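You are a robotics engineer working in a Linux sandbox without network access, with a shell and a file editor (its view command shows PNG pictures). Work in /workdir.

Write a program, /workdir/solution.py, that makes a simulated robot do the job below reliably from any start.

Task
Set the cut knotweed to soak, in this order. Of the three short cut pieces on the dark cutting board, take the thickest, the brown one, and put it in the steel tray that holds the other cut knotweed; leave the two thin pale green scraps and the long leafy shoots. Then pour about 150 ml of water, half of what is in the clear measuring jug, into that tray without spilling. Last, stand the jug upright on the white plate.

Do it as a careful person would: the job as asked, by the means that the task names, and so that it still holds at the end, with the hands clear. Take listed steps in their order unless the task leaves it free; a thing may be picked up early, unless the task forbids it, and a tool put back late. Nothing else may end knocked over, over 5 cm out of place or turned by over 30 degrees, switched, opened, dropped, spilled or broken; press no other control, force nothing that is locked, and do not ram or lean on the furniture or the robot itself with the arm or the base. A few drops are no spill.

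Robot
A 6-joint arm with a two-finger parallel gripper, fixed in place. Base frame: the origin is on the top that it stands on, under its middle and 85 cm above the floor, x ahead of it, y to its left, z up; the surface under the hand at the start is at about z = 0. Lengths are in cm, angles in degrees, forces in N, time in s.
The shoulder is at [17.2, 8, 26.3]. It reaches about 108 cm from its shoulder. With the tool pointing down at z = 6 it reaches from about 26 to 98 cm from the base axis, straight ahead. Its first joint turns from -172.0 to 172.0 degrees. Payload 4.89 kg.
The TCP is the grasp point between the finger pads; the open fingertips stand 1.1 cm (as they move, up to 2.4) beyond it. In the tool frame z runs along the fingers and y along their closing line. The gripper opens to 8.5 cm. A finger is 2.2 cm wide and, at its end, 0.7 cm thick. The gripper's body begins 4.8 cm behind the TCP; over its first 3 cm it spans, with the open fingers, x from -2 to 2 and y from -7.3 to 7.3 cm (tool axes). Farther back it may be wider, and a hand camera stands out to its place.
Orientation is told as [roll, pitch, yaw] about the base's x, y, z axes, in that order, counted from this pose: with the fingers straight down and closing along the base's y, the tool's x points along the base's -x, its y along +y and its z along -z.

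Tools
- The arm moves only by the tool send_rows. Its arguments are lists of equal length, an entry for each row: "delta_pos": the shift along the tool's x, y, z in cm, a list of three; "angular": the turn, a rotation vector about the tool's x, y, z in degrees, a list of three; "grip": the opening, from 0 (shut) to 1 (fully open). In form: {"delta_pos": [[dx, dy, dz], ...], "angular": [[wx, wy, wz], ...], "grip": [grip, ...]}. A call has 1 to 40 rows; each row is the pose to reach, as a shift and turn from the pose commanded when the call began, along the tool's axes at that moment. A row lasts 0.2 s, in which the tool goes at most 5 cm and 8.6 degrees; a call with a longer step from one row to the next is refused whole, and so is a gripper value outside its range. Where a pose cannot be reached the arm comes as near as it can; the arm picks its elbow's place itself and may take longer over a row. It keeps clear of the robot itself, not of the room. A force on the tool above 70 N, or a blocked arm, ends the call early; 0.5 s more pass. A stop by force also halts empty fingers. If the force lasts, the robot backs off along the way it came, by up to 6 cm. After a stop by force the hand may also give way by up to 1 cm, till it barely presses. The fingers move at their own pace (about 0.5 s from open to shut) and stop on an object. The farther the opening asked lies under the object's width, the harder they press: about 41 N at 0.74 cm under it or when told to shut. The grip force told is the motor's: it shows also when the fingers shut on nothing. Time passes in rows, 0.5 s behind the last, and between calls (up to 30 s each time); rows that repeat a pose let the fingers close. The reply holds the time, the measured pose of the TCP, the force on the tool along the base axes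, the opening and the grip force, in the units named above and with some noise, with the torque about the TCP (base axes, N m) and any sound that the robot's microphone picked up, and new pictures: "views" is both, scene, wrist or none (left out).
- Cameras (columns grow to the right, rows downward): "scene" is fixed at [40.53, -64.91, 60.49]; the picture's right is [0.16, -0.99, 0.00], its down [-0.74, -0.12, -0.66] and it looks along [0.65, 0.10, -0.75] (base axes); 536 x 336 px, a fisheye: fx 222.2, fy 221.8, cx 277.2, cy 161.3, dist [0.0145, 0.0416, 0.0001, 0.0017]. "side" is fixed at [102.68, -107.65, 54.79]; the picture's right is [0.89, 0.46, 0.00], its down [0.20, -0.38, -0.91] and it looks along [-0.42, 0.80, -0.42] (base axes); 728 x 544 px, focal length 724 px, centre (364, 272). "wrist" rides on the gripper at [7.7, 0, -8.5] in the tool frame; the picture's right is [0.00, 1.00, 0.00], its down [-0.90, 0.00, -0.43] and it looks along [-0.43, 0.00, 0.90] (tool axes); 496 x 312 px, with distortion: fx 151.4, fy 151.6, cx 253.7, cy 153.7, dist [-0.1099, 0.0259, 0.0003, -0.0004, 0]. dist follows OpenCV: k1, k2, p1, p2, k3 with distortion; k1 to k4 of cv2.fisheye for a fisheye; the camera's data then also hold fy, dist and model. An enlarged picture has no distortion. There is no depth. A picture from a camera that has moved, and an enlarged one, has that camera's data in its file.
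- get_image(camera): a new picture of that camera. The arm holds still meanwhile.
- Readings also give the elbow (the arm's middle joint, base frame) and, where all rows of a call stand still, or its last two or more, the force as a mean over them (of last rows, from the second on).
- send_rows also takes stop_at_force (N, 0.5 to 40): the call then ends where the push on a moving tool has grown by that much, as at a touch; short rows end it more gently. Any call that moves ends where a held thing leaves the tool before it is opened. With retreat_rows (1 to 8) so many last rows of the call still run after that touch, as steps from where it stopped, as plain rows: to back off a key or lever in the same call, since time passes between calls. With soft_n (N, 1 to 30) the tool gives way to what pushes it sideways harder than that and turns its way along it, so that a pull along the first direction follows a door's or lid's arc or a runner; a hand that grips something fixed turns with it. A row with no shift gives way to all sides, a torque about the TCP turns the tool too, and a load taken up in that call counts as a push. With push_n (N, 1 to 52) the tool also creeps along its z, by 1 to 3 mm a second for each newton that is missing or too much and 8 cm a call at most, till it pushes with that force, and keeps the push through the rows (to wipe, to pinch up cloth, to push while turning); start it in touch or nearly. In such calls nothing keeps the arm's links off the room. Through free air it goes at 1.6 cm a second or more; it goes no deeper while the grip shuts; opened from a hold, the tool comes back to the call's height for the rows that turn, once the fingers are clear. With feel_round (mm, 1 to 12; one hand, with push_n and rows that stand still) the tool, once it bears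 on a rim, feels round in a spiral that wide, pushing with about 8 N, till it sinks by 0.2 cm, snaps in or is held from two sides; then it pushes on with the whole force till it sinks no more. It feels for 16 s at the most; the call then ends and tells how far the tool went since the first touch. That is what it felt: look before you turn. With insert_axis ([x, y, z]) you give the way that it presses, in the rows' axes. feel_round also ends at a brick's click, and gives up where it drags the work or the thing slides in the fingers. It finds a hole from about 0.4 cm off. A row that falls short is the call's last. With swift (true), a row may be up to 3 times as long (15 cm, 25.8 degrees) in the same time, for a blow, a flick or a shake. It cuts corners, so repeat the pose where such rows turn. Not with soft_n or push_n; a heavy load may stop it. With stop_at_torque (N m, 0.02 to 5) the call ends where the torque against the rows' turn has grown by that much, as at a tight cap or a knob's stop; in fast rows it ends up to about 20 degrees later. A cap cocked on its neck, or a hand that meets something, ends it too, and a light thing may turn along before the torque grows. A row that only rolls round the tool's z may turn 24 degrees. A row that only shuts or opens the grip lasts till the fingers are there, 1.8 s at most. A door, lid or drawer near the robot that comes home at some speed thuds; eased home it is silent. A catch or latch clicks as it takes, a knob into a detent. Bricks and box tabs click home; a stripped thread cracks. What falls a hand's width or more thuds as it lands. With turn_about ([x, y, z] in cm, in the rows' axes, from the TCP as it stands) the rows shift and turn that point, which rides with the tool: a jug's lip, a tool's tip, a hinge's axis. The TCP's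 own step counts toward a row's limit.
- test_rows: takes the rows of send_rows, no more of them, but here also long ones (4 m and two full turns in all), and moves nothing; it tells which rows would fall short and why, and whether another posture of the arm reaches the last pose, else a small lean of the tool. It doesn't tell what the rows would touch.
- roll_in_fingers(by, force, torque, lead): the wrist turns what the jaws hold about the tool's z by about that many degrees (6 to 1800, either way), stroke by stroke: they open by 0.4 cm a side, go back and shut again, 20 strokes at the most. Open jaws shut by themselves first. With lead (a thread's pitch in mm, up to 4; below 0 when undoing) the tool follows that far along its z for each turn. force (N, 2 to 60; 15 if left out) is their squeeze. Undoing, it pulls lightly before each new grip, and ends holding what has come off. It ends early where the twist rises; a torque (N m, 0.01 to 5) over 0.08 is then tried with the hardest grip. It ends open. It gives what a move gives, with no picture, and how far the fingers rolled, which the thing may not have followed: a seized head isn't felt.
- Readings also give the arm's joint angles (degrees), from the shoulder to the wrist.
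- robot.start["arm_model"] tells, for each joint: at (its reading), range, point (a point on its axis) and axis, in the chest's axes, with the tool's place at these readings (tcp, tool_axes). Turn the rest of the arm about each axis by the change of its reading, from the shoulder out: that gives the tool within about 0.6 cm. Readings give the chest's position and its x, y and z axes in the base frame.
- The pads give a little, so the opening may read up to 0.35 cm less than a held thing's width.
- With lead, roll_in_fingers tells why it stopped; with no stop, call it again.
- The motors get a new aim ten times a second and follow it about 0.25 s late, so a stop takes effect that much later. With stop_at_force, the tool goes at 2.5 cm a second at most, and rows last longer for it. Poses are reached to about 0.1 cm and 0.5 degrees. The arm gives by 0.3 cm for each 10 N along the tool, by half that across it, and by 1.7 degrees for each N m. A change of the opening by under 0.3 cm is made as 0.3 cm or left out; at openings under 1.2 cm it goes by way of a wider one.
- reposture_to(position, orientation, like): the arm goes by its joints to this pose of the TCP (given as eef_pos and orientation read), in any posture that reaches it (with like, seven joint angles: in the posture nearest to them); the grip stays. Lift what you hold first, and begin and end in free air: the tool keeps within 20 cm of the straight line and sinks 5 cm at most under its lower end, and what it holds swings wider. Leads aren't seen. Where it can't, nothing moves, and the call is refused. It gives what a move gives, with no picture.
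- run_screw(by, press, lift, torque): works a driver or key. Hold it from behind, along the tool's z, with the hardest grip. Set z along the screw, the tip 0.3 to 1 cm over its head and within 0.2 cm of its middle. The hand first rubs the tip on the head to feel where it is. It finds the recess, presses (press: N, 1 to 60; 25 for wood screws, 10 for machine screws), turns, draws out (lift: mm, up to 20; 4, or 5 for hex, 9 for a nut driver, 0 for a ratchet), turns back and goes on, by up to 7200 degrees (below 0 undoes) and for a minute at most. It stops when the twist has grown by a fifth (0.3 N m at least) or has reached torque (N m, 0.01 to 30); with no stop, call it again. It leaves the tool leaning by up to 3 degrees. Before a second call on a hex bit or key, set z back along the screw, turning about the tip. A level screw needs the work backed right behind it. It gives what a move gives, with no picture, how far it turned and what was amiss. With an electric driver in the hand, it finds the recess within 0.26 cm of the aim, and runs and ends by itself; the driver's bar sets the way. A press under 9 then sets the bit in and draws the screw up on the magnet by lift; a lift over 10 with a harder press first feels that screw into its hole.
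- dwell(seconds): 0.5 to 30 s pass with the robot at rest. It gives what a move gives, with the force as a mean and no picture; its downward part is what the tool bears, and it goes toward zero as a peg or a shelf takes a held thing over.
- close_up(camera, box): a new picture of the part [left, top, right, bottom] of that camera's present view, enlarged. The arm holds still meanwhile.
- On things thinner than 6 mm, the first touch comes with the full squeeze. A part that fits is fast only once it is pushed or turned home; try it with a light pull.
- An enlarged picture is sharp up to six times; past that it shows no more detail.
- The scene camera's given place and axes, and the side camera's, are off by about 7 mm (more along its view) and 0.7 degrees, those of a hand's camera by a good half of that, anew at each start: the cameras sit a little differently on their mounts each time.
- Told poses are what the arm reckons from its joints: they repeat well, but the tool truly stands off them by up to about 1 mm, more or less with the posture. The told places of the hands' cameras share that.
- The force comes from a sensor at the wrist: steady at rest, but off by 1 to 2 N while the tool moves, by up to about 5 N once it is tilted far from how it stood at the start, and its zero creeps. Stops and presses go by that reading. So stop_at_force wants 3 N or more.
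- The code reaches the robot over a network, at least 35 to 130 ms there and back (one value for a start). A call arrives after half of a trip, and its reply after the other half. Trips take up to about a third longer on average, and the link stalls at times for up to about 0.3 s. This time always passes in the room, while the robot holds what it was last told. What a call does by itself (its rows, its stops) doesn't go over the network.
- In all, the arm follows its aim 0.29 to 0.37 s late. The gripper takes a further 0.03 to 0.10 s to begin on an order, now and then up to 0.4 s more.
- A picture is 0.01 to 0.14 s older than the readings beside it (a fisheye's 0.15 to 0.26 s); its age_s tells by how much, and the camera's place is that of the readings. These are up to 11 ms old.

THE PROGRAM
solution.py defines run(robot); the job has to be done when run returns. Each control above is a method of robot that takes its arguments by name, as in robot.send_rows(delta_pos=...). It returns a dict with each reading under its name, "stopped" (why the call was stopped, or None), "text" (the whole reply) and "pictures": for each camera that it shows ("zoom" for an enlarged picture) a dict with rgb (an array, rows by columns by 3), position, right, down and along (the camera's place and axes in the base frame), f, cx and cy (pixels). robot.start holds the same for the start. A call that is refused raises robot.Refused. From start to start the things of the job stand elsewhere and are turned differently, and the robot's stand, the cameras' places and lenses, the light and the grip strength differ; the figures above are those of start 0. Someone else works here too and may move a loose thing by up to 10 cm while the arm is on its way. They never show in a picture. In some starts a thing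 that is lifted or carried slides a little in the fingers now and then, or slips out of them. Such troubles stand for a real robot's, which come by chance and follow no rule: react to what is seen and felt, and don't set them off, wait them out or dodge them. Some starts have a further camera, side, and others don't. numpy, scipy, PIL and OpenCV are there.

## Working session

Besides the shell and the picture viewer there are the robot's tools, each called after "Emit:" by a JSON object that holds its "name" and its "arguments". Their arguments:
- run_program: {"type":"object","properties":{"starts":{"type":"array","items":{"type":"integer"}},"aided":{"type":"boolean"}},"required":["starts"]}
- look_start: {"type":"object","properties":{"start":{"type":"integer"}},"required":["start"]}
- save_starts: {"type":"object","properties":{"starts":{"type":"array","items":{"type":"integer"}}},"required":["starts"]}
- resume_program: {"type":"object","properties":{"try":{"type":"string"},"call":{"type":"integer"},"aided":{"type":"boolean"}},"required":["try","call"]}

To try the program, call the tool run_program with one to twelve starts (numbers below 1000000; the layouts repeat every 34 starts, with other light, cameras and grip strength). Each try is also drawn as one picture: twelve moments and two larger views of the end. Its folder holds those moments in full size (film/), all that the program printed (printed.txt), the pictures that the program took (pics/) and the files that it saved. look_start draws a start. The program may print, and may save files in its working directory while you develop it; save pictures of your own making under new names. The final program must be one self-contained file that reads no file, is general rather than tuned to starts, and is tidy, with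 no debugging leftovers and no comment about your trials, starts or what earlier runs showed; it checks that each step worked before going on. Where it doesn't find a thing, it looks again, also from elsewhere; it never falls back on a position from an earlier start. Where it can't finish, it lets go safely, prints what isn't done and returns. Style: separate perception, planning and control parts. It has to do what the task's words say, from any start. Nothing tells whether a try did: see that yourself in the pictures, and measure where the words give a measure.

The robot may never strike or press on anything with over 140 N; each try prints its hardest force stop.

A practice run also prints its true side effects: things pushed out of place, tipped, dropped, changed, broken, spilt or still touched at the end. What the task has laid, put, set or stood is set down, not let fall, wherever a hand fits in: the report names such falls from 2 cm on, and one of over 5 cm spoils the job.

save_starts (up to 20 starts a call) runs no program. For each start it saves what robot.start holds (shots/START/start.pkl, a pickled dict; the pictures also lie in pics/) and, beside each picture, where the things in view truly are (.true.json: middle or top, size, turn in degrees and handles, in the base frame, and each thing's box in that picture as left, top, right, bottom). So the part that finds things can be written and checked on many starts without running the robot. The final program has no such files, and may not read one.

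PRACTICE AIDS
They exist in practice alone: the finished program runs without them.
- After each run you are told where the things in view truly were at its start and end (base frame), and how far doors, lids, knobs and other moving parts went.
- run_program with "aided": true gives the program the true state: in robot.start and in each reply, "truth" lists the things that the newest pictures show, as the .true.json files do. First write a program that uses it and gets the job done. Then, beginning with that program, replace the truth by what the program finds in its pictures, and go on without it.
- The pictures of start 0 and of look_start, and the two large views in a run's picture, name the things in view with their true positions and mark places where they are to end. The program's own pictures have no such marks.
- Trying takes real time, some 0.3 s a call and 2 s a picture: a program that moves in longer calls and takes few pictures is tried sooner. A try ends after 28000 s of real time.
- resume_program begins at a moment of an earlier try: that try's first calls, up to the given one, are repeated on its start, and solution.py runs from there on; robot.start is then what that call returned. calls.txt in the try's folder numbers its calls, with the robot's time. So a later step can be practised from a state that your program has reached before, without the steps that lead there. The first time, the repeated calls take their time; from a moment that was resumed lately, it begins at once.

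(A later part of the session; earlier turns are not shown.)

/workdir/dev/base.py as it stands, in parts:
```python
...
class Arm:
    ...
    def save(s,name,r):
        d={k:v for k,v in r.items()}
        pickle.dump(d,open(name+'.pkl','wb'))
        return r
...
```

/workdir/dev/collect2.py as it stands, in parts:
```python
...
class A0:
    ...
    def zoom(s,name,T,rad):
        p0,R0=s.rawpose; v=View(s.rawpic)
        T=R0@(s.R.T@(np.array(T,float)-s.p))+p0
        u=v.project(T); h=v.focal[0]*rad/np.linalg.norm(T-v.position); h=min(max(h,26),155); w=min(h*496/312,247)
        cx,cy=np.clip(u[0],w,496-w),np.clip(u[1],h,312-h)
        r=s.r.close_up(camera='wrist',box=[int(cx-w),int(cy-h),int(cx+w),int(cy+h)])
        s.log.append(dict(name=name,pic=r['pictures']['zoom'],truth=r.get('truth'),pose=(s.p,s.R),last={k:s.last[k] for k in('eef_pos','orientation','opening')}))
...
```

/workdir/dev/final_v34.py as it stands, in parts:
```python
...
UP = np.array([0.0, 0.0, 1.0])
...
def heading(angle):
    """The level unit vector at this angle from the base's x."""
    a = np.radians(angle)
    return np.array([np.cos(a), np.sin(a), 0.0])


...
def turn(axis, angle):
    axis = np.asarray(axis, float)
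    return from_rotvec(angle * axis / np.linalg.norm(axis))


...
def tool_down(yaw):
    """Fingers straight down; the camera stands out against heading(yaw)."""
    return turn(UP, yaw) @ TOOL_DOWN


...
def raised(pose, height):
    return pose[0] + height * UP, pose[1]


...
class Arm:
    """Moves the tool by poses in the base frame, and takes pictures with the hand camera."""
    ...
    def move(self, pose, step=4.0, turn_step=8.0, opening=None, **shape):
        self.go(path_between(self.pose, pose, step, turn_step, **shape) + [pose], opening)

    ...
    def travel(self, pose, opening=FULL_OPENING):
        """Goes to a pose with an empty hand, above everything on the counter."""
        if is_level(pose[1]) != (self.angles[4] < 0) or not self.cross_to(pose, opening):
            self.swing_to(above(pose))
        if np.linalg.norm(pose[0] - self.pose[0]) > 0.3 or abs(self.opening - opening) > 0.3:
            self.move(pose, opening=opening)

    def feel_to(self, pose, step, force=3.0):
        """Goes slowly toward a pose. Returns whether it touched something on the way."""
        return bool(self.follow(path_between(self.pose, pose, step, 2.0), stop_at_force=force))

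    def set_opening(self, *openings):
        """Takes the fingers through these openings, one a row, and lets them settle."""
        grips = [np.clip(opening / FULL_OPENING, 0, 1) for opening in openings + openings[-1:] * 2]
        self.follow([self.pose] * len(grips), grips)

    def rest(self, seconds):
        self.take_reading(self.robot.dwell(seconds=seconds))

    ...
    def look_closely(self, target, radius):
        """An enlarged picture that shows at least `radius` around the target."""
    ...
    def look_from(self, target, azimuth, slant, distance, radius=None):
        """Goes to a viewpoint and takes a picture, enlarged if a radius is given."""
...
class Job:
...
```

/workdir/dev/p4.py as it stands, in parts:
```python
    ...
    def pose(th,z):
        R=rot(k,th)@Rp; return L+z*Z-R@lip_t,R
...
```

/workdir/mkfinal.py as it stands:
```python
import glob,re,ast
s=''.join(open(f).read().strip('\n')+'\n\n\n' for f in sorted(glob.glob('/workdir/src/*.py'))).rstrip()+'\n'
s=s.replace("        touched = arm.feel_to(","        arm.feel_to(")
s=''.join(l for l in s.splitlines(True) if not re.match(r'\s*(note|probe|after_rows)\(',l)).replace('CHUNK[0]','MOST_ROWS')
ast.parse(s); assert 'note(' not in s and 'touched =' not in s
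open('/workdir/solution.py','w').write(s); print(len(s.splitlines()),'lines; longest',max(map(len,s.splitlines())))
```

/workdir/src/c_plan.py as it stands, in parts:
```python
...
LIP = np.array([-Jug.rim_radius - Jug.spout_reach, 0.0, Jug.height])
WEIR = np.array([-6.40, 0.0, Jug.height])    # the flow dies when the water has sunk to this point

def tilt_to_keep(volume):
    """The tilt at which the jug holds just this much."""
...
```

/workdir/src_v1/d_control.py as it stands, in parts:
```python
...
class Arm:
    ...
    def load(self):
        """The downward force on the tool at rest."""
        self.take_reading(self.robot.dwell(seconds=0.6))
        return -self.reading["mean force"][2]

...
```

Emit:
{"name": "resume_program", "arguments": {"try": "036_start141", "call": 96}}

```text
start 141: the program ran to its end; ended at 224 s after 0 calls; force stops 0; side effects: spilled 10 ml or g; something was spilt; picture: runs/039_start141/film.png
truly, at the start (base frame, cm): knotweed piece middle [53.7, -9.8, 2.6], turned 23.0 degrees; steel tray middle [79.0, -3.0, 2.6], turned -52.0 degrees; measuring jug middle [69.7, -59.4, 7.3], turned 119.0 degrees; side plate middle [44.9, -41.9, 1.0], turned 52.0 degrees
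truly, at the end (base frame, cm): knotweed piece middle [75.5, 1.1, 2.1], turned -52.0 degrees; steel tray middle [79.1, -3.0, 2.6], turned -52.0 degrees; measuring jug middle [46.1, -41.2, 7.9], turned 30.0 degrees; side plate middle [44.9, -41.9, 1.0], turned 52.0 degrees; thin knotweed offcut middle [61.8, -20.4, 2.3], turned 126.0 degrees; knotweed stub middle [65.9, -22.1, 2.3], turned 143.0 degrees; cutting board middle [64.4, -14.2, 1.0], turned -51.0 degrees; fourth length of the stout knotweed shoot middle [65.5, -11.8, 2.8], turned 133.0 degrees; third length of the stout knotweed shoot middle [68.8, -15.7, 2.8], turned 130.0 degrees
time_s: 223.7
eef_pos: [40.47, -37.3, 30.03]
orientation: [0.1, -19.9, -47.6]
ft_force: [-1.0, -0.6, 0.2]
torque: [0.09, -0.14, 0.04]
opening: 8.53
grip_force: 0.1
joint angles: [-65.6, -4.4, 0.0, 123.6, 138.2, 83.9, -17.0]
elbow: [5.29, 3.31, 68.69]
joints allow a turn about the tool's z of: [190.0, -150.0]
chest position: [0.02, -0.0, 26.3]
chest axes: [[1.0, 0.0, 0.0], [0.0, 1.0, 0.0], [0.0, 0.0, 1.0]]
```

```bash
cd /workdir && cat > solution.py <<'EOF'
import pickle
def run(robot):
    log=[]
    for k in range(14):
        r=robot.close_up(camera="scene",box=[80,85,175,170])
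        log.append(r.get("truth"))
        robot.dwell(seconds=0.5 if k<7 else 15.0)
    r=robot.get_image(camera="scene"); log.append(r.get("truth"))
    pickle.dump(log,open("log.pkl","wb"))
EOF
cat runs/036_start141/pics/000_scene.json | head -30; python3 -c "
from PIL import Image; print(Image.open('/workdir/runs/036_start141/pics/000_scene.png').size)"
```

```text
{"position": [40.29, -50.03, 60.35], "right": [-0.1072, -0.9942, 0.0], "down": [-0.9282, 0.1001, -0.3583], "along": [0.3562, -0.0384, -0.9336], "f": 222.2, "cx": 277.2, "cy": 161.3, "fy": 221.8, "dist": [0.0145, 0.0416, 0.0001, 0.0017], "model": "fisheye", "age_s": 0.235}(536, 336)
```

Emit:
{"name": "resume_program", "arguments": {"try": "036_start141", "call": 96, "aided": true}}

```text
start 141: the program ran to its end; ended at 341 s after 29 calls; force stops 0; side effects: spilled 20 ml or g; something was spilt; picture: runs/040_start141/film.png
truly, at the start (base frame, cm): knotweed piece middle [53.7, -9.8, 2.6], turned 23.0 degrees; steel tray middle [79.0, -3.0, 2.6], turned -52.0 degrees; measuring jug middle [69.7, -59.4, 7.3], turned 119.0 degrees; side plate middle [44.9, -41.9, 1.0], turned 52.0 degrees
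truly, at the end (base frame, cm): knotweed piece middle [75.6, 1.1, 2.1], turned -52.0 degrees; steel tray middle [79.1, -3.0, 2.6], turned -52.0 degrees; measuring jug middle [46.1, -41.2, 7.9], turned 30.0 degrees; side plate middle [44.9, -41.9, 1.0], turned 52.0 degrees; thin knotweed offcut middle [61.8, -20.4, 2.3], turned 126.0 degrees; knotweed stub middle [65.9, -22.1, 2.3], turned 143.0 degrees; cutting board middle [64.4, -14.2, 1.0], turned -51.0 degrees; fourth length of the stout knotweed shoot middle [65.5, -11.8, 2.8], turned 133.0 degrees; third length of the stout knotweed shoot middle [68.8, -15.7, 2.8], turned 130.0 degrees
```

```bash
cd /workdir && cp dev/final_v34.py solution.py && ls runs/040_start141/pics | head -8 && python3 -c "
import pickle,glob
from PIL import Image
L=pickle.load(open('runs/040_start141/log.pkl','rb'))
T=L[0]; T=T['things'] if isinstance(T,dict) else T
print([t for t in T if t['name']=='steel tray'])
for T in L:
    T=T['things'] if isinstance(T,dict) else T
    print([(t['centre'],t['yaw'],t['tilt']) for t in T if t['name']=='steel tray'], [(t['centre']) for t in T if t['name']=='knotweed piece'][:5])
fs=sorted(glob.glob('runs/040_start141/pics/*zoom.png'))
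o=Image.new('RGB',(1320,800))
for k,f in enumerate([fs[i] for i in (0,1,2,3,8,13)]): o.paste(Image.open(f).resize((440,400)),((k%3)*440,(k//3)*400))
o.save('dev/s141_b.png')
"
```

```text
129_zoom.json
129_zoom.png
131_zoom.json
131_zoom.png
133_zoom.json
133_zoom.png
135_zoom.json
135_zoom.png
[{'name': 'steel tray', 'centre': [79.1, -3.0, 2.6], 'size': [23.6, 19.7, 2.8], 'yaw': -52.0, 'tilt': 8, 'foot_top_z': [-0.3, 5.5]}]
[([79.1, -3.0, 2.6], -52.0, 8)] [[75.5, 1.1, 2.1]]
[([79.1, -3.0, 2.6], -52.0, 8)] [[75.5, 1.1, 2.1]]
[([79.1, -3.0, 2.6], -52.0, 8)] [[75.5, 1.1, 2.1]]
[([79.1, -3.0, 2.6], -52.0, 8)] [[75.5, 1.1, 2.1]]
[([79.1, -3.0, 2.6], -52.0, 8)] [[75.5, 1.1, 2.1]]
[([79.1, -3.0, 2.6], -52.0, 8)] [[75.5, 1.1, 2.1]]
[([79.1, -3.0, 2.6], -52.0, 8)] [[75.5, 1.1, 2.1]]
[([79.1, -3.0, 2.6], -52.0, 8)] [[75.5, 1.1, 2.1]]
[([79.1, -3.0, 2.6], -52.0, 8)] [[75.5, 1.1, 2.1]]
[([79.1, -3.0, 2.6], -52.0, 8)] [[75.5, 1.1, 2.1]]
[([79.1, -3.0, 2.6], -52.0, 8)] [[75.6, 1.1, 2.1]]
[([79.1, -3.0, 2.6], -52.0, 8)] [[75.6, 1.1, 2.1]]
[([79.1, -3.0, 2.6], -52.0, 8)] [[75.6, 1.1, 2.1]]
[([79.1, -3.0, 2.6], -52.0, 8)] [[75.6, 1.1, 2.1]]
[([79.1, -3.0, 2.6], -52.0, 8)] [[75.6, 1.1, 2.1]]
```

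View /workdir/dev/s141_b.png

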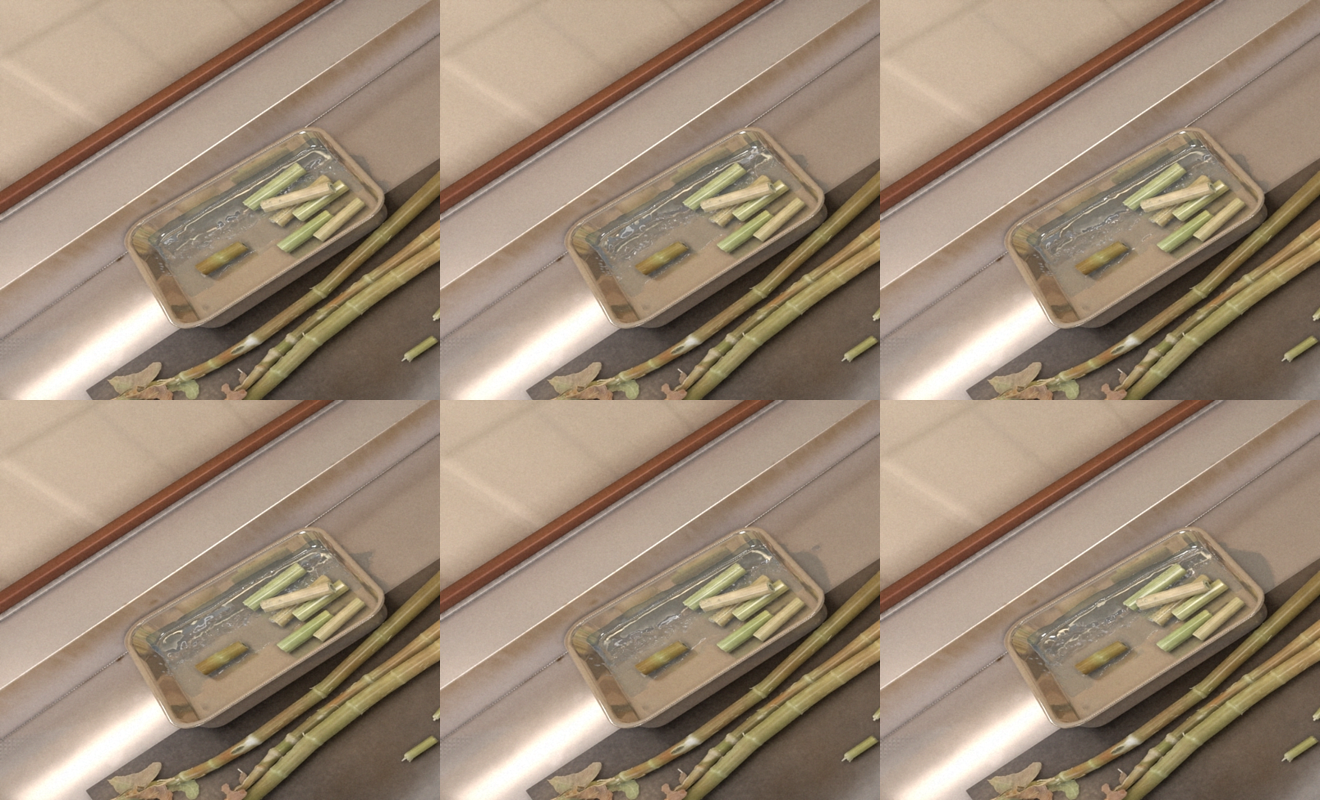

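```bash
cd /workdir && cat > dev/peek.py <<'EOF'


import pickle
def run(robot):
    r=robot.get_image(camera="wrist")
    robot.start["pictures"]=r["pictures"]
    arm=Arm(robot)
    T=robot.get_image(camera="scene")["truth"]; T=T['things'] if isinstance(T,dict) else T
    c=np.array([t for t in T if t['name']=='steel tray'][0]['centre'])
    log=[]
    end=c+6*heading(-52)+2*heading(38)
    for az,sl in ((-142,10),(-70,45)):
        arm.look_from(end,az,sl,24,11)
        for k in range(3):
            arm.rest(0.5); arm.look_closely(end,11)
            log.append(robot.get_image(camera="wrist")["truth"])
    pickle.dump(log,open("log.pkl","wb"))
EOF
cat dev/final_v34.py dev/peek.py > solution.py; tail -1 runs/036_start139/calls.txt
```

```text
97 246.1 s send_rows
```

Emit:
{"name": "resume_program", "arguments": {"try": "036_start141", "call": 96, "aided": true}}

```text
start 141: the program ran to its end; ended at 240 s after 25 calls; force stops 0; side effects: spilled 12 ml or g; something was spilt; picture: runs/041_start141/film.png
truly, at the start (base frame, cm): knotweed piece middle [53.7, -9.8, 2.6], turned 23.0 degrees; steel tray middle [79.0, -3.0, 2.6], turned -52.0 degrees; measuring jug middle [69.7, -59.4, 7.3], turned 119.0 degrees; side plate middle [44.9, -41.9, 1.0], turned 52.0 degrees
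truly, at the end (base frame, cm): knotweed piece middle [75.5, 1.1, 2.1], turned -52.0 degrees; steel tray middle [79.1, -3.0, 2.6], turned -52.0 degrees; measuring jug middle [46.1, -41.2, 7.9], turned 30.0 degrees; side plate middle [44.9, -41.9, 1.0], turned 52.0 degrees; knotweed piece middle [82.1, -6.6, 3.3], turned -78.0 degrees; knotweed piece middle [82.2, -8.3, 2.1], turned -47.0 degrees; knotweed piece middle [79.0, -11.0, 2.6], turned -39.0 degrees; knotweed piece middle [82.5, -6.1, 1.9], turned -38.0 degrees; butt end of the split knotweed shoot middle [80.0, -18.9, 2.8], turned 140.0 degrees; knotweed piece middle [77.7, -7.7, 2.6], turned -47.0 degrees; knotweed piece middle [85.2, -2.5, 1.4], turned -43.0 degrees; second length of the split knotweed shoot middle [72.6, -12.6, 2.7], turned 139.0 degrees; butt end of the slender knotweed shoot middle [78.6, -23.6, 2.8], turned 140.0 degrees; second length of the slender knotweed shoot middle [73.2, -18.1, 2.7], turned 131.0 degrees; butt end of the stout knotweed shoot middle [77.3, -25.1, 2.8], turned 141.0 degrees; second length of the stout knotweed shoot middle [72.1, -19.8, 2.8], turned 127.0 degrees
```

Emit:
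{"name": "resume_program", "arguments": {"try": "036_start113", "call": 97, "aided": true}}

```text
start 113: the program ran to its end; ended at 245 s after 25 calls; force stops 0; side effects: none; picture: runs/042_start113/film.png
truly, at the start (base frame, cm): knotweed piece middle [52.0, -14.0, 2.6], turned -32.0 degrees; steel tray middle [79.0, -3.0, 2.6], turned -52.0 degrees; measuring jug middle [73.5, -57.7, 7.3], turned -43.0 degrees; side plate middle [42.2, -46.0, 1.0], turned 158.0 degrees
truly, at the end (base frame, cm): knotweed piece middle [75.6, 1.2, 2.0], turned -52.0 degrees; steel tray middle [79.1, -3.0, 2.6], turned -52.0 degrees; measuring jug middle [43.5, -45.5, 7.9], turned 25.0 degrees; side plate middle [42.2, -46.0, 1.0], turned 158.0 degrees; knotweed piece middle [82.1, -6.6, 3.3], turned -78.0 degrees; knotweed piece middle [82.2, -8.3, 2.1], turned -47.0 degrees; knotweed piece middle [79.0, -11.0, 2.6], turned -39.0 degrees; knotweed piece middle [82.5, -6.1, 1.9], turned -38.0 degrees; butt end of the split knotweed shoot middle [80.0, -18.9, 2.8], turned 140.0 degrees; knotweed piece middle [77.7, -7.7, 2.6], turned -47.0 degrees; knotweed piece middle [85.9, -3.4, 1.4], turned -49.0 degrees; second length of the split knotweed shoot middle [72.6, -12.6, 2.7], turned 139.0 degrees; butt end of the slender knotweed shoot middle [78.6, -23.6, 2.8], turned 140.0 degrees; second length of the slender knotweed shoot middle [73.2, -18.1, 2.7], turned 131.0 degrees; butt end of the stout knotweed shoot middle [77.3, -25.1, 2.8], turned 141.0 degrees; second length of the stout knotweed shoot middle [72.1, -19.8, 2.8], turned 127.0 degrees
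truly, parts that move: induction plate heat dial turns from 210 (shut) to 0 (open) degrees: 210 at the start, 210 to 210 on the way, 210 at the end
```

```bash
cd /workdir && cp dev/final_v34.py solution.py && python3 -c "
import glob
from PIL import Image
o=Image.new('RGB',(1500,1000))
for r,d in enumerate(('041_start141','042_start113')):
    fs=sorted(glob.glob('runs/%s/pics/*zoom.png'%d)); print(len(fs),Image.open(fs[0]).size)
    for k,i in enumerate((1,6)): o.paste(Image.open(fs[i]).resize((750,480),Image.LANCZOS),(k*750,r*500))
o.save('dev/s141_c.png')
"
```

```text
8 (496, 312)
8 (496, 312)
```

View /workdir/dev/s141_c.png

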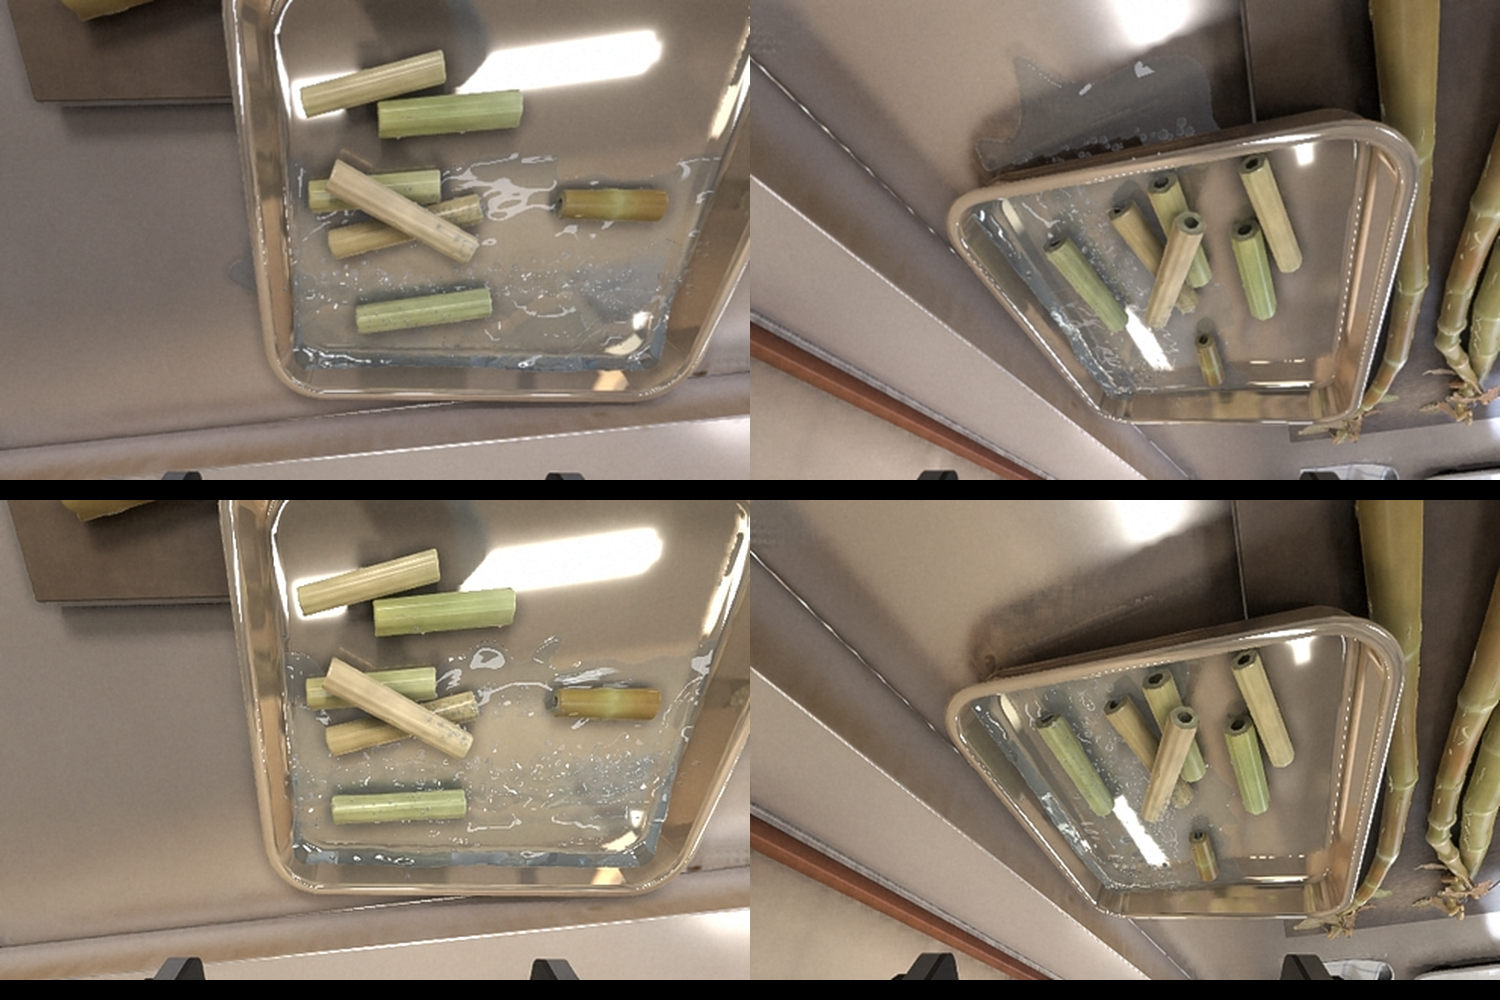

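```bash
cd /workdir && ls -d runs/02[4-9]* runs/03[0-3]* | tr '\n' ' '; echo; for d in runs/02[4-9]* runs/03[0-2]*; do if grep -q "HOP" $d/notes.txt 2>/dev/null; then echo "== $d $(grep -h 'pour' $d/notes.txt | head -1) | $(grep -h 'HOP spot' $d/notes.txt) | moves $(grep -c 'HOP move' $d/notes.txt) | $(tail -1 $d/calls.txt)"; fi; done; sed -n 75,125p src/b4_things.py
```

```text
runs/024_start110 runs/025_start110 runs/026_start110 runs/027_start110 runs/027_start57 runs/027_start66 runs/027_start72 runs/028_start108 runs/028_start110 runs/028_start57 runs/028_start66 runs/028_start69 runs/028_start70 runs/029_start108 runs/029_start110 runs/029_start57 runs/029_start66 runs/030_start66 runs/031_start66 runs/032_start66 runs/033_start108 
== runs/027_start110 [72 151] pour 308.18 156.14 55.16 68.11 | [95 224] HOP spot (3.50 -1.50 0.00) | moves 1 | 181 520.4 s get_image
== runs/027_start57 [54 108] pour 304.94 153.70 55.32 68.26 | [77 177] HOP spot (3.50 3.50 0.00) | moves 4 | 163 466.3 s get_image
== runs/027_start66 [54 110] pour 305.75 154.31 55.28 68.22 | [77 181] HOP spot (3.50 1.00 0.00) | moves 1 | 163 468.6 s get_image
== runs/027_start72 [74 150] pour 301.70 151.27 55.47 68.41 | [97 219] HOP spot (3.50 4.50 1.00) | moves 0 | 183 506.7 s get_image
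== runs/028_start108 [54 110] pour 317.13 162.85 54.75 67.71 | [77 186] HOP spot (3.50 4.50 1.00) | moves 2 | 239 769.3 s dwell
== runs/028_start110 [72 157] pour 310.62 157.97 55.05 68.00 | [95 231] HOP spot (4.00 3.00 1.00) | moves 4 | 257 818.8 s dwell
== runs/028_start57 [54 114] pour 307.37 155.53 55.20 68.15 | [77 183] HOP spot (3.50 4.50 1.00) | moves 1 | 240 759.2 s dwell
== runs/028_start66 [76 156] pour 303.32 152.49 55.39 68.34 | [99 227] HOP spot (3.50 4.50 1.00) | moves 4 | 261 798.1 s dwell
== runs/028_start69 [72 157] pour 313.06 159.79 54.93 67.89 | [95 230] HOP spot (4.00 3.00 1.00) | moves 0 | 257 812.2 s dwell
== runs/028_start70 [74 166] pour 309.81 157.36 55.09 68.04 | [97 236] HOP spot (4.00 3.00 1.00) | moves 0 | 259 819.1 s dwell
== runs/029_start108 [54 110] pour 317.13 162.85 54.75 67.71 | [77 185] HOP spot (4.00 0.30 1.00) | moves 0 | 239 769.1 s dwell
== runs/029_start110 [72 158] pour 310.62 157.97 55.05 68.00 | [95 232] HOP spot (4.00 0.30 1.00) | moves 0 | 257 819.5 s dwell
== runs/029_start57 [54 115] pour 307.37 155.53 55.20 68.15 | [77 184] HOP spot (4.00 0.30 1.00) | moves 0 | 240 759.8 s dwell
== runs/029_start66 [54 111] pour 304.94 153.70 55.32 68.26 | [77 182] HOP spot (4.00 0.30 1.00) | moves 1 | 239 752.5 s dwell
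        return Rotation.from_euler("xyz", poses[:, [4, 5, 2]], degrees=True).as_matrix()

    def floor_point(self, x, y):
        return self.centre + self.axes @ [x, y, -self.depth]

    def local(self, points):
        return (np.asarray(points, float) - self.centre) @ self.axes

    def covers(self, points, margin=0.0):
        local = np.abs(self.local(points))
        return (local[..., 0] < self.length / 2 + margin) & (local[..., 1] < self.width / 2 + margin)


def tray_score(edges):
    model = np.vstack([Tray.rim, Tray.inner_rim])
    tangents = np.vstack([tangents_of(Tray.rim), tangents_of(Tray.inner_rim)])

    def score(trials):
        axes = Tray.rotations(trials).transpose(0, 2, 1)
        points = model @ axes + trials[:, None, [0, 1, 3]]
        return np.mean([edge.along(points, tangents @ axes).mean(1) for edge in edges], 0)
    return score


def fit_tray(edges, guesses):
    """The tray near any of the level guesses (x, y, yaw), or None."""
    score = tray_score(edges)

    def best_of(trials, count):
        starts = trials[np.argsort(-scores_of(score, trials))[:count]]
        return max((climb(score, start, [0.3, 0.3, 1.0, 0.3, 2.0, 2.0]) for start in starts),
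                   key=lambda top: top[1])

    tops = [best_of(grid(around(x, 1.2, 0.6), around(y, 1.2, 0.6), around(yaw, 2.0, 2.0),
                         [2.8, 3.4, 4.0], around(0, 8.0, 4.0), [0.0]), 2) for x, y, yaw in guesses]
    # The rim's two edges are easily taken for one another, so search once more close by.
    nearby = grid(around(0, 0.6, 0.3), around(0, 0.6, 0.3), [0.0],
                  around(0, 0.3, 0.3), around(0, 4.0, 1.0), around(0, 2.0, 2.0))
    pose, value = best_of(max(tops, key=lambda top: top[1])[0] + nearby, 6)
    note('tray',pose,value)
    return Tray(pose) if value > 0.35 else None


def tray_contents(view, tray):
    """Points of the tray's floor (its own x and y) that knotweed lies on."""
    spots = np.stack(np.meshgrid(around(0, 9.0, 0.2), around(0, 7.0, 0.2), [0.7 - Tray.depth]), -1)[:, :, 0]
    colour = blur(yellowness(view.sample(view.rgb, tray.centre + spots @ tray.axes.T)), 1.2)
    covered = ndimage.binary_opening(colour > np.percentile(colour, 45) + 0.05, np.ones((3, 3)))
    return spots[covered][:, :2]
```

```bash
cd /workdir && cat > dev/lift_low.py <<'EOF'


def run(robot):
    robot.start["pictures"]=robot.get_image(camera="wrist")["pictures"]
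    arm=Arm(robot)
    c=np.array([85.2,-2.5,1.4]); axes=turn(heading(-52),-8)@tool_down(-43)
    g=(c+2.0*turn(heading(-52),-8)@UP,axes)
    arm.travel(raised(g,7.0),2.9)
    arm.move(raised(g,2.5),opening=2.9)
    print(arm.feel_to(g,0.3,4.0))
    arm.set_opening(2.2,1.7,0.9); print(arm.opening,arm.reading['time_s'])
    arm.move(raised(g,8.0),step=1.0)
    while arm.reading['time_s']<338:
        robot.close_up(camera="scene",box=[110,95,175,160]); arm.rest(min(30,max(0.5,340-arm.reading['time_s'])))
    print(arm.opening)
EOF
cat dev/final_v34.py dev/lift_low.py > solution.py
```

```text
(no output)
```

Emit:
{"name": "resume_program", "arguments": {"try": "036_start141", "call": 96, "aided": true}}

```text
start 141: the program ran to its end; ended at 341 s after 15 calls; force stops 0; side effects: spilled 16 ml or g; tray piece is still touched; something was spilt; picture: runs/043_start141/film.png
truly, at the start (base frame, cm): knotweed piece middle [53.7, -9.8, 2.6], turned 23.0 degrees; steel tray middle [79.0, -3.0, 2.6], turned -52.0 degrees; measuring jug middle [69.7, -59.4, 7.3], turned 119.0 degrees; side plate middle [44.9, -41.9, 1.0], turned 52.0 degrees
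truly, at the end (base frame, cm): knotweed piece middle [75.6, 1.1, 2.1], turned -52.0 degrees; steel tray middle [79.1, -3.0, 2.6], turned -52.0 degrees; measuring jug middle [46.1, -41.2, 7.9], turned 30.0 degrees; side plate middle [44.9, -41.9, 1.0], turned 52.0 degrees; knotweed piece middle [85.1, -2.5, 9.4], turned -43.0 degrees; knotweed piece middle [82.5, -6.1, 3.2], turned -77.0 degrees; knotweed piece middle [82.7, -6.0, 1.9], turned -39.0 degrees; knotweed piece middle [82.3, -8.2, 2.1], turned -47.0 degrees; knotweed piece middle [77.8, -7.6, 2.6], turned -48.0 degrees; knotweed piece middle [79.1, -10.9, 2.6], turned -39.0 degrees; second length of the split knotweed shoot middle [72.6, -12.6, 2.7], turned 139.0 degrees; butt end of the split knotweed shoot middle [80.0, -18.9, 2.8], turned 140.0 degrees; third length of the split knotweed shoot middle [67.0, -7.0, 2.6], turned 131.0 degrees; third length of the slender knotweed shoot middle [69.1, -13.3, 2.6], turned 130.0 degrees; second length of the slender knotweed shoot middle [73.2, -18.1, 2.7], turned 131.0 degrees; fourth length of the slender knotweed shoot middle [66.0, -9.9, 2.5], turned 135.0 degrees
False
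1.48 234.8
1.48
```

```bash
cd /workdir && cp dev/final_v34.py solution.py && cat >> solution.py <<'EOF'


_tip=Job.tip_jug
def tip(s,yaw):
    print("STATE",dict(tray=s.tray.pose.round(2).tolist(),foot=s.hold.foot.round(3).tolist(),axes=s.hold.axes.round(5).tolist(),water=round(s.jug.water,1),yaw=round(yaw,2),t=s.arm.reading['time_s']))
    _tip(s,yaw)
Job.tip_jug=tip
EOF
```

```text
(no output)
```

Emit:
{"name": "run_program", "arguments": {"starts": [141], "aided": true}}

```text
start 141: the program ran to its end; ended at 221 s after 96 calls; force stops 0; side effects: none; picture: runs/044_start141/film.png
truly, at the start (base frame, cm): knotweed piece middle [53.7, -9.8, 2.6], turned 23.0 degrees; steel tray middle [79.0, -3.0, 2.6], turned -52.0 degrees; measuring jug middle [69.7, -59.4, 7.3], turned 119.0 degrees; side plate middle [44.9, -41.9, 1.0], turned 52.0 degrees
truly, at the end (base frame, cm): knotweed piece middle [75.6, 1.1, 2.1], turned -53.0 degrees; steel tray middle [79.1, -3.0, 2.6], turned -52.0 degrees; measuring jug middle [46.1, -41.3, 7.9], turned 31.0 degrees; side plate middle [44.9, -41.9, 1.0], turned 52.0 degrees; thin knotweed offcut middle [61.8, -20.4, 2.3], turned 126.0 degrees; knotweed stub middle [65.9, -22.1, 2.3], turned 143.0 degrees; cutting board middle [64.4, -14.2, 1.0], turned -51.0 degrees; fourth length of the stout knotweed shoot middle [65.5, -11.8, 2.8], turned 133.0 degrees; third length of the stout knotweed shoot middle [68.8, -15.7, 2.8], turned 130.0 degrees
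truly, parts that move: induction plate heat dial turns from 210 (shut) to 0 (open) degrees: 210 at the start, 210 to 210 on the way, 210 at the end
STATE {'tray': [78.89, -2.98, -52.38, 4.0, -7.75, -0.75], 'foot': [-10.43, 9.34, 0.103], 'axes': [[0.02947, -0.0034, 0.99956], [-0.99956, 0.003, 0.02948], [-0.0031, -0.99999, -0.00331]], 'water': 301.7, 'yaw': -245.62, 't': 151.1}
Done. About 147 ml are left in the jug.
```

```bash
cd /workdir && cp dev/final_v34.py solution.py; sed -n 70,79p runs/044_start141/calls.txt
```

```text
70 134.2 s send_rows
71 137.7 s send_rows
72 142.8 s send_rows
73 142.8 s get_image
74 151.1 s send_rows
75 160.0 s send_rows
76 165.0 s send_rows
77 170.5 s dwell
78 176.0 s send_rows
79 183.3 s send_rows
```

```bash
cd /workdir && python3 - <<'EOF'
import glob,re,os,numpy as np
rows=[]
for d in sorted(glob.glob('runs/0*')):
    try: n=open(d+'/notes.txt').read(); p=open(d+'/printed.txt').read()
    except Exception: continue
    m=re.findall(r'\] pour ([\d.]+) ([\d.]+) ([\d.]+) ([\d.]+)',n); l=re.search(r'About (\d+) ml',p)
    if len(m)==1 and l: rows.append((d[5:],*map(float,m[0]),float(l.group(1))))
for r in rows: print(r[0],r[1],r[2],r[4],'left',r[5],'poured %.0f'%(r[1]-r[5]),'miss %.0f'%(r[5]-r[2]))
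a=np.array([r[1:] for r in rows]); print(len(a),'start',a[:,0].mean(),a[:,0].std(),'poured',(a[:,0]-a[:,4]).mean(),(a[:,0]-a[:,4]).std(),'miss',(a[:,4]-a[:,1]).mean())
L=[int(re.search(r'About (\d+) ml',open(f).read()).group(1)) for f in glob.glob('runs/03[456]_*/printed.txt')]
print(len(L),np.mean(L),np.std(L),sorted(L))
EOF
sed -n 1,75p src/b3_jug.py
```

```text
020_start36 307.37 155.53 68.15 left 152.0 poured 155 miss -4
020_start49 304.13 153.1 68.3 left 149.0 poured 155 miss -4
020_start50 304.94 153.7 68.26 left 155.0 poured 150 miss 1
020_start51 301.7 151.27 68.41 left 144.0 poured 158 miss -7
020_start54 309.81 157.36 68.04 left 159.0 poured 151 miss 2
020_start55 309.81 157.36 68.04 left 157.0 poured 153 miss -0
021_start38 307.37 154.92 68.19 left 147.0 poured 160 miss -8
021_start45 309.81 157.36 68.04 left 149.0 poured 161 miss -8
027_start110 308.18 156.14 68.11 left 152.0 poured 156 miss -4
027_start57 304.94 153.7 68.26 left 152.0 poured 153 miss -2
027_start66 305.75 154.31 68.22 left 149.0 poured 157 miss -5
027_start72 301.7 151.27 68.41 left 147.0 poured 155 miss -4
028_start108 317.13 162.85 67.71 left 157.0 poured 160 miss -6
028_start110 310.62 157.97 68.0 left 155.0 poured 156 miss -3
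028_start57 307.37 155.53 68.15 left 149.0 poured 158 miss -7
028_start66 303.32 152.49 68.34 left 150.0 poured 153 miss -2
028_start69 313.06 159.79 67.89 left 152.0 poured 161 miss -8
028_start70 309.81 157.36 68.04 left 149.0 poured 161 miss -8
029_start108 317.13 162.85 67.71 left 160.0 poured 157 miss -3
029_start110 310.62 157.97 68.0 left 157.0 poured 154 miss -1
029_start57 307.37 155.53 68.15 left 152.0 poured 155 miss -4
029_start66 304.94 153.7 68.26 left 147.0 poured 158 miss -7
22 start 308.04 4.101817778852335 poured 156.22181818181818 3.1660179123763035 miss -4.184545454545455
34 149.35294117647058 5.6614400212478495 [138, 140, 142, 142, 143, 143, 143, 144, 145, 146, 147, 147, 147, 148, 149, 149, 149, 151, 151, 151, 151, 151, 151, 151, 152, 152, 153, 153, 155, 156, 157, 159, 159, 163]
class Jug:
    """The measuring jug's shape. Origin under its axis, x toward the handle, spout toward -x."""

    height, rim_radius, foot_radius = 14.54, 5.85, 4.92
    floor, wall = 0.4, 0.14
    spout_reach, spout_width, spout_dip = 1.25, 14.0, 0.03
    handle_reach, handle_top, handle_bend, handle_end, handle_draw = 9.63, 13.4, 2.0, 3.3, 0.21
    handle_half_width, handle_half_thickness = 1.12, 0.58

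    @classmethod
    def radius(cls, z):
        return cls.foot_radius + (cls.rim_radius + cls.wall / 2 - cls.foot_radius) * z / cls.height

    @classmethod
    def rim(cls):
        a = np.r_[np.arange(-180, -130, 2.5), np.arange(-130, 130, 5), np.arange(130, 180, 2.5)]
        spout = np.exp(-0.5 * ((180 - np.abs(a)) / cls.spout_width) ** 2)
        radius = cls.rim_radius + cls.spout_reach * spout
        return np.stack([radius * np.cos(np.radians(a)), radius * np.sin(np.radians(a)),
                         cls.height - cls.spout_dip * spout], 1)

    @classmethod
    def handle_line(cls):
        reach, top, bend = cls.handle_reach, cls.handle_top, cls.handle_bend
        a = np.radians(np.arange(10, 90, 12))
        x = np.r_[np.linspace(6.2, reach - bend, 4), reach - bend + bend * np.sin(a),
                  np.linspace(reach, reach - cls.handle_draw, 16)]
        z = np.r_[np.full(4, top), top - bend + bend * np.cos(a),
                  np.linspace(top - bend, cls.handle_end, 16)]
        return np.stack([x, 0 * x, z], 1)

    @classmethod
    def handle_outline(cls, eyes):
        """The handle's two edges as seen from each of these points: points and tangents."""
        line = cls.handle_line()
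        tangent = tangents_of(line, closed=False)
        thin = np.stack([-tangent[:, 2], 0 * line[:, 0], tangent[:, 0]], 1) * cls.handle_half_thickness
        wide = np.array([0.0, cls.handle_half_width, 0.0])
        sight = line - eyes[:, None]
        a = (sight * thin).sum(-1) / cls.handle_half_thickness ** 2
        b = sight @ wide / cls.handle_half_width ** 2
        offset = (b[..., None] * thin - a[..., None] * wide) / np.hypot(a, b)[..., None]
        return np.concatenate([line + offset, line - offset], 1), np.vstack([tangent, tangent])

    @classmethod
    def side_outline(cls, eyes):
        """The body's two edges as seen from each of these points: points and tangents."""
        z = np.linspace(0.8, 10.5, 14)
        flare = (cls.radius(1.0) - cls.radius(0.0))
        facing = np.arctan2(eyes[:, 1], eyes[:, 0])[:, None]
        spread = np.arccos(np.clip(cls.radius(eyes[:, 2]) / np.hypot(eyes[:, 0], eyes[:, 1]), -1, 1))
        a = facing + spread[:, None] * np.repeat([1, -1], len(z))
        z = np.tile(z, 2)
        radius = cls.radius(z) - 0.05
        return (np.stack([radius * np.cos(a), radius * np.sin(a), z + 0 * a], -1),
                np.stack([flare * np.cos(a), flare * np.sin(a), 1 + 0 * a], -1))

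    @classmethod
    def near_foot(cls, eyes):
        a = np.arctan2(eyes[:, 1], eyes[:, 0])[:, None] + np.radians(np.linspace(-70, 70, 24))
        return (np.stack([cls.foot_radius * np.cos(a), cls.foot_radius * np.sin(a), 0.2 + 0 * a], -1),
                np.stack([-np.sin(a), np.cos(a), 0 * a], -1))

    @classmethod
    def water_line(cls, eyes, levels, spread):
        """The water's edge, `spread` to either side of its farthest point from each eye."""
        a = np.arctan2(-eyes[:, 1], -eyes[:, 0])[:, None] + np.radians(np.linspace(-spread, spread, 40))
        radius = (cls.radius(levels) - cls.wall)[:, None]
        return (np.stack([radius * np.cos(a), radius * np.sin(a), levels[:, None] + 0 * a], -1),
                np.stack([-np.sin(a), np.cos(a), 0 * a], -1))

    @classmethod
    def volume(cls, level):
        low, high = cls.radius(cls.floor) - cls.wall, cls.radius(level) - cls.wall
        return float(np.pi * (level - cls.floor) * (low * low + low * high + high * high) / 3)
```

```bash
cd /workdir && sed -i 's/^WEIR = np.array(\[-6.40,/WEIR = np.array([-6.45,/' src/c_plan.py && python3 mkfinal.py && diff dev/final_v34.py solution.py; cp solution.py dev/final_v45.py; python3 -c "
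import solution as s, numpy as np
for v in (151.3,156,162): print(v, s.tilt_to_keep(v))
"; rm -rf __pycache__; ls runs | grep -E "start(2[0-3][0-9])$"
```

```text
1686 lines; longest 108
1039c1039
< WEIR = np.array([-6.40, 0.0, Jug.height])    # the flow dies when the water has sunk to this point
---
> WEIR = np.array([-6.45, 0.0, Jug.height])    # the flow dies when the water has sunk to this point
151.3 68.12743406457973
156 67.84462809917355
162 67.49043683589139
```

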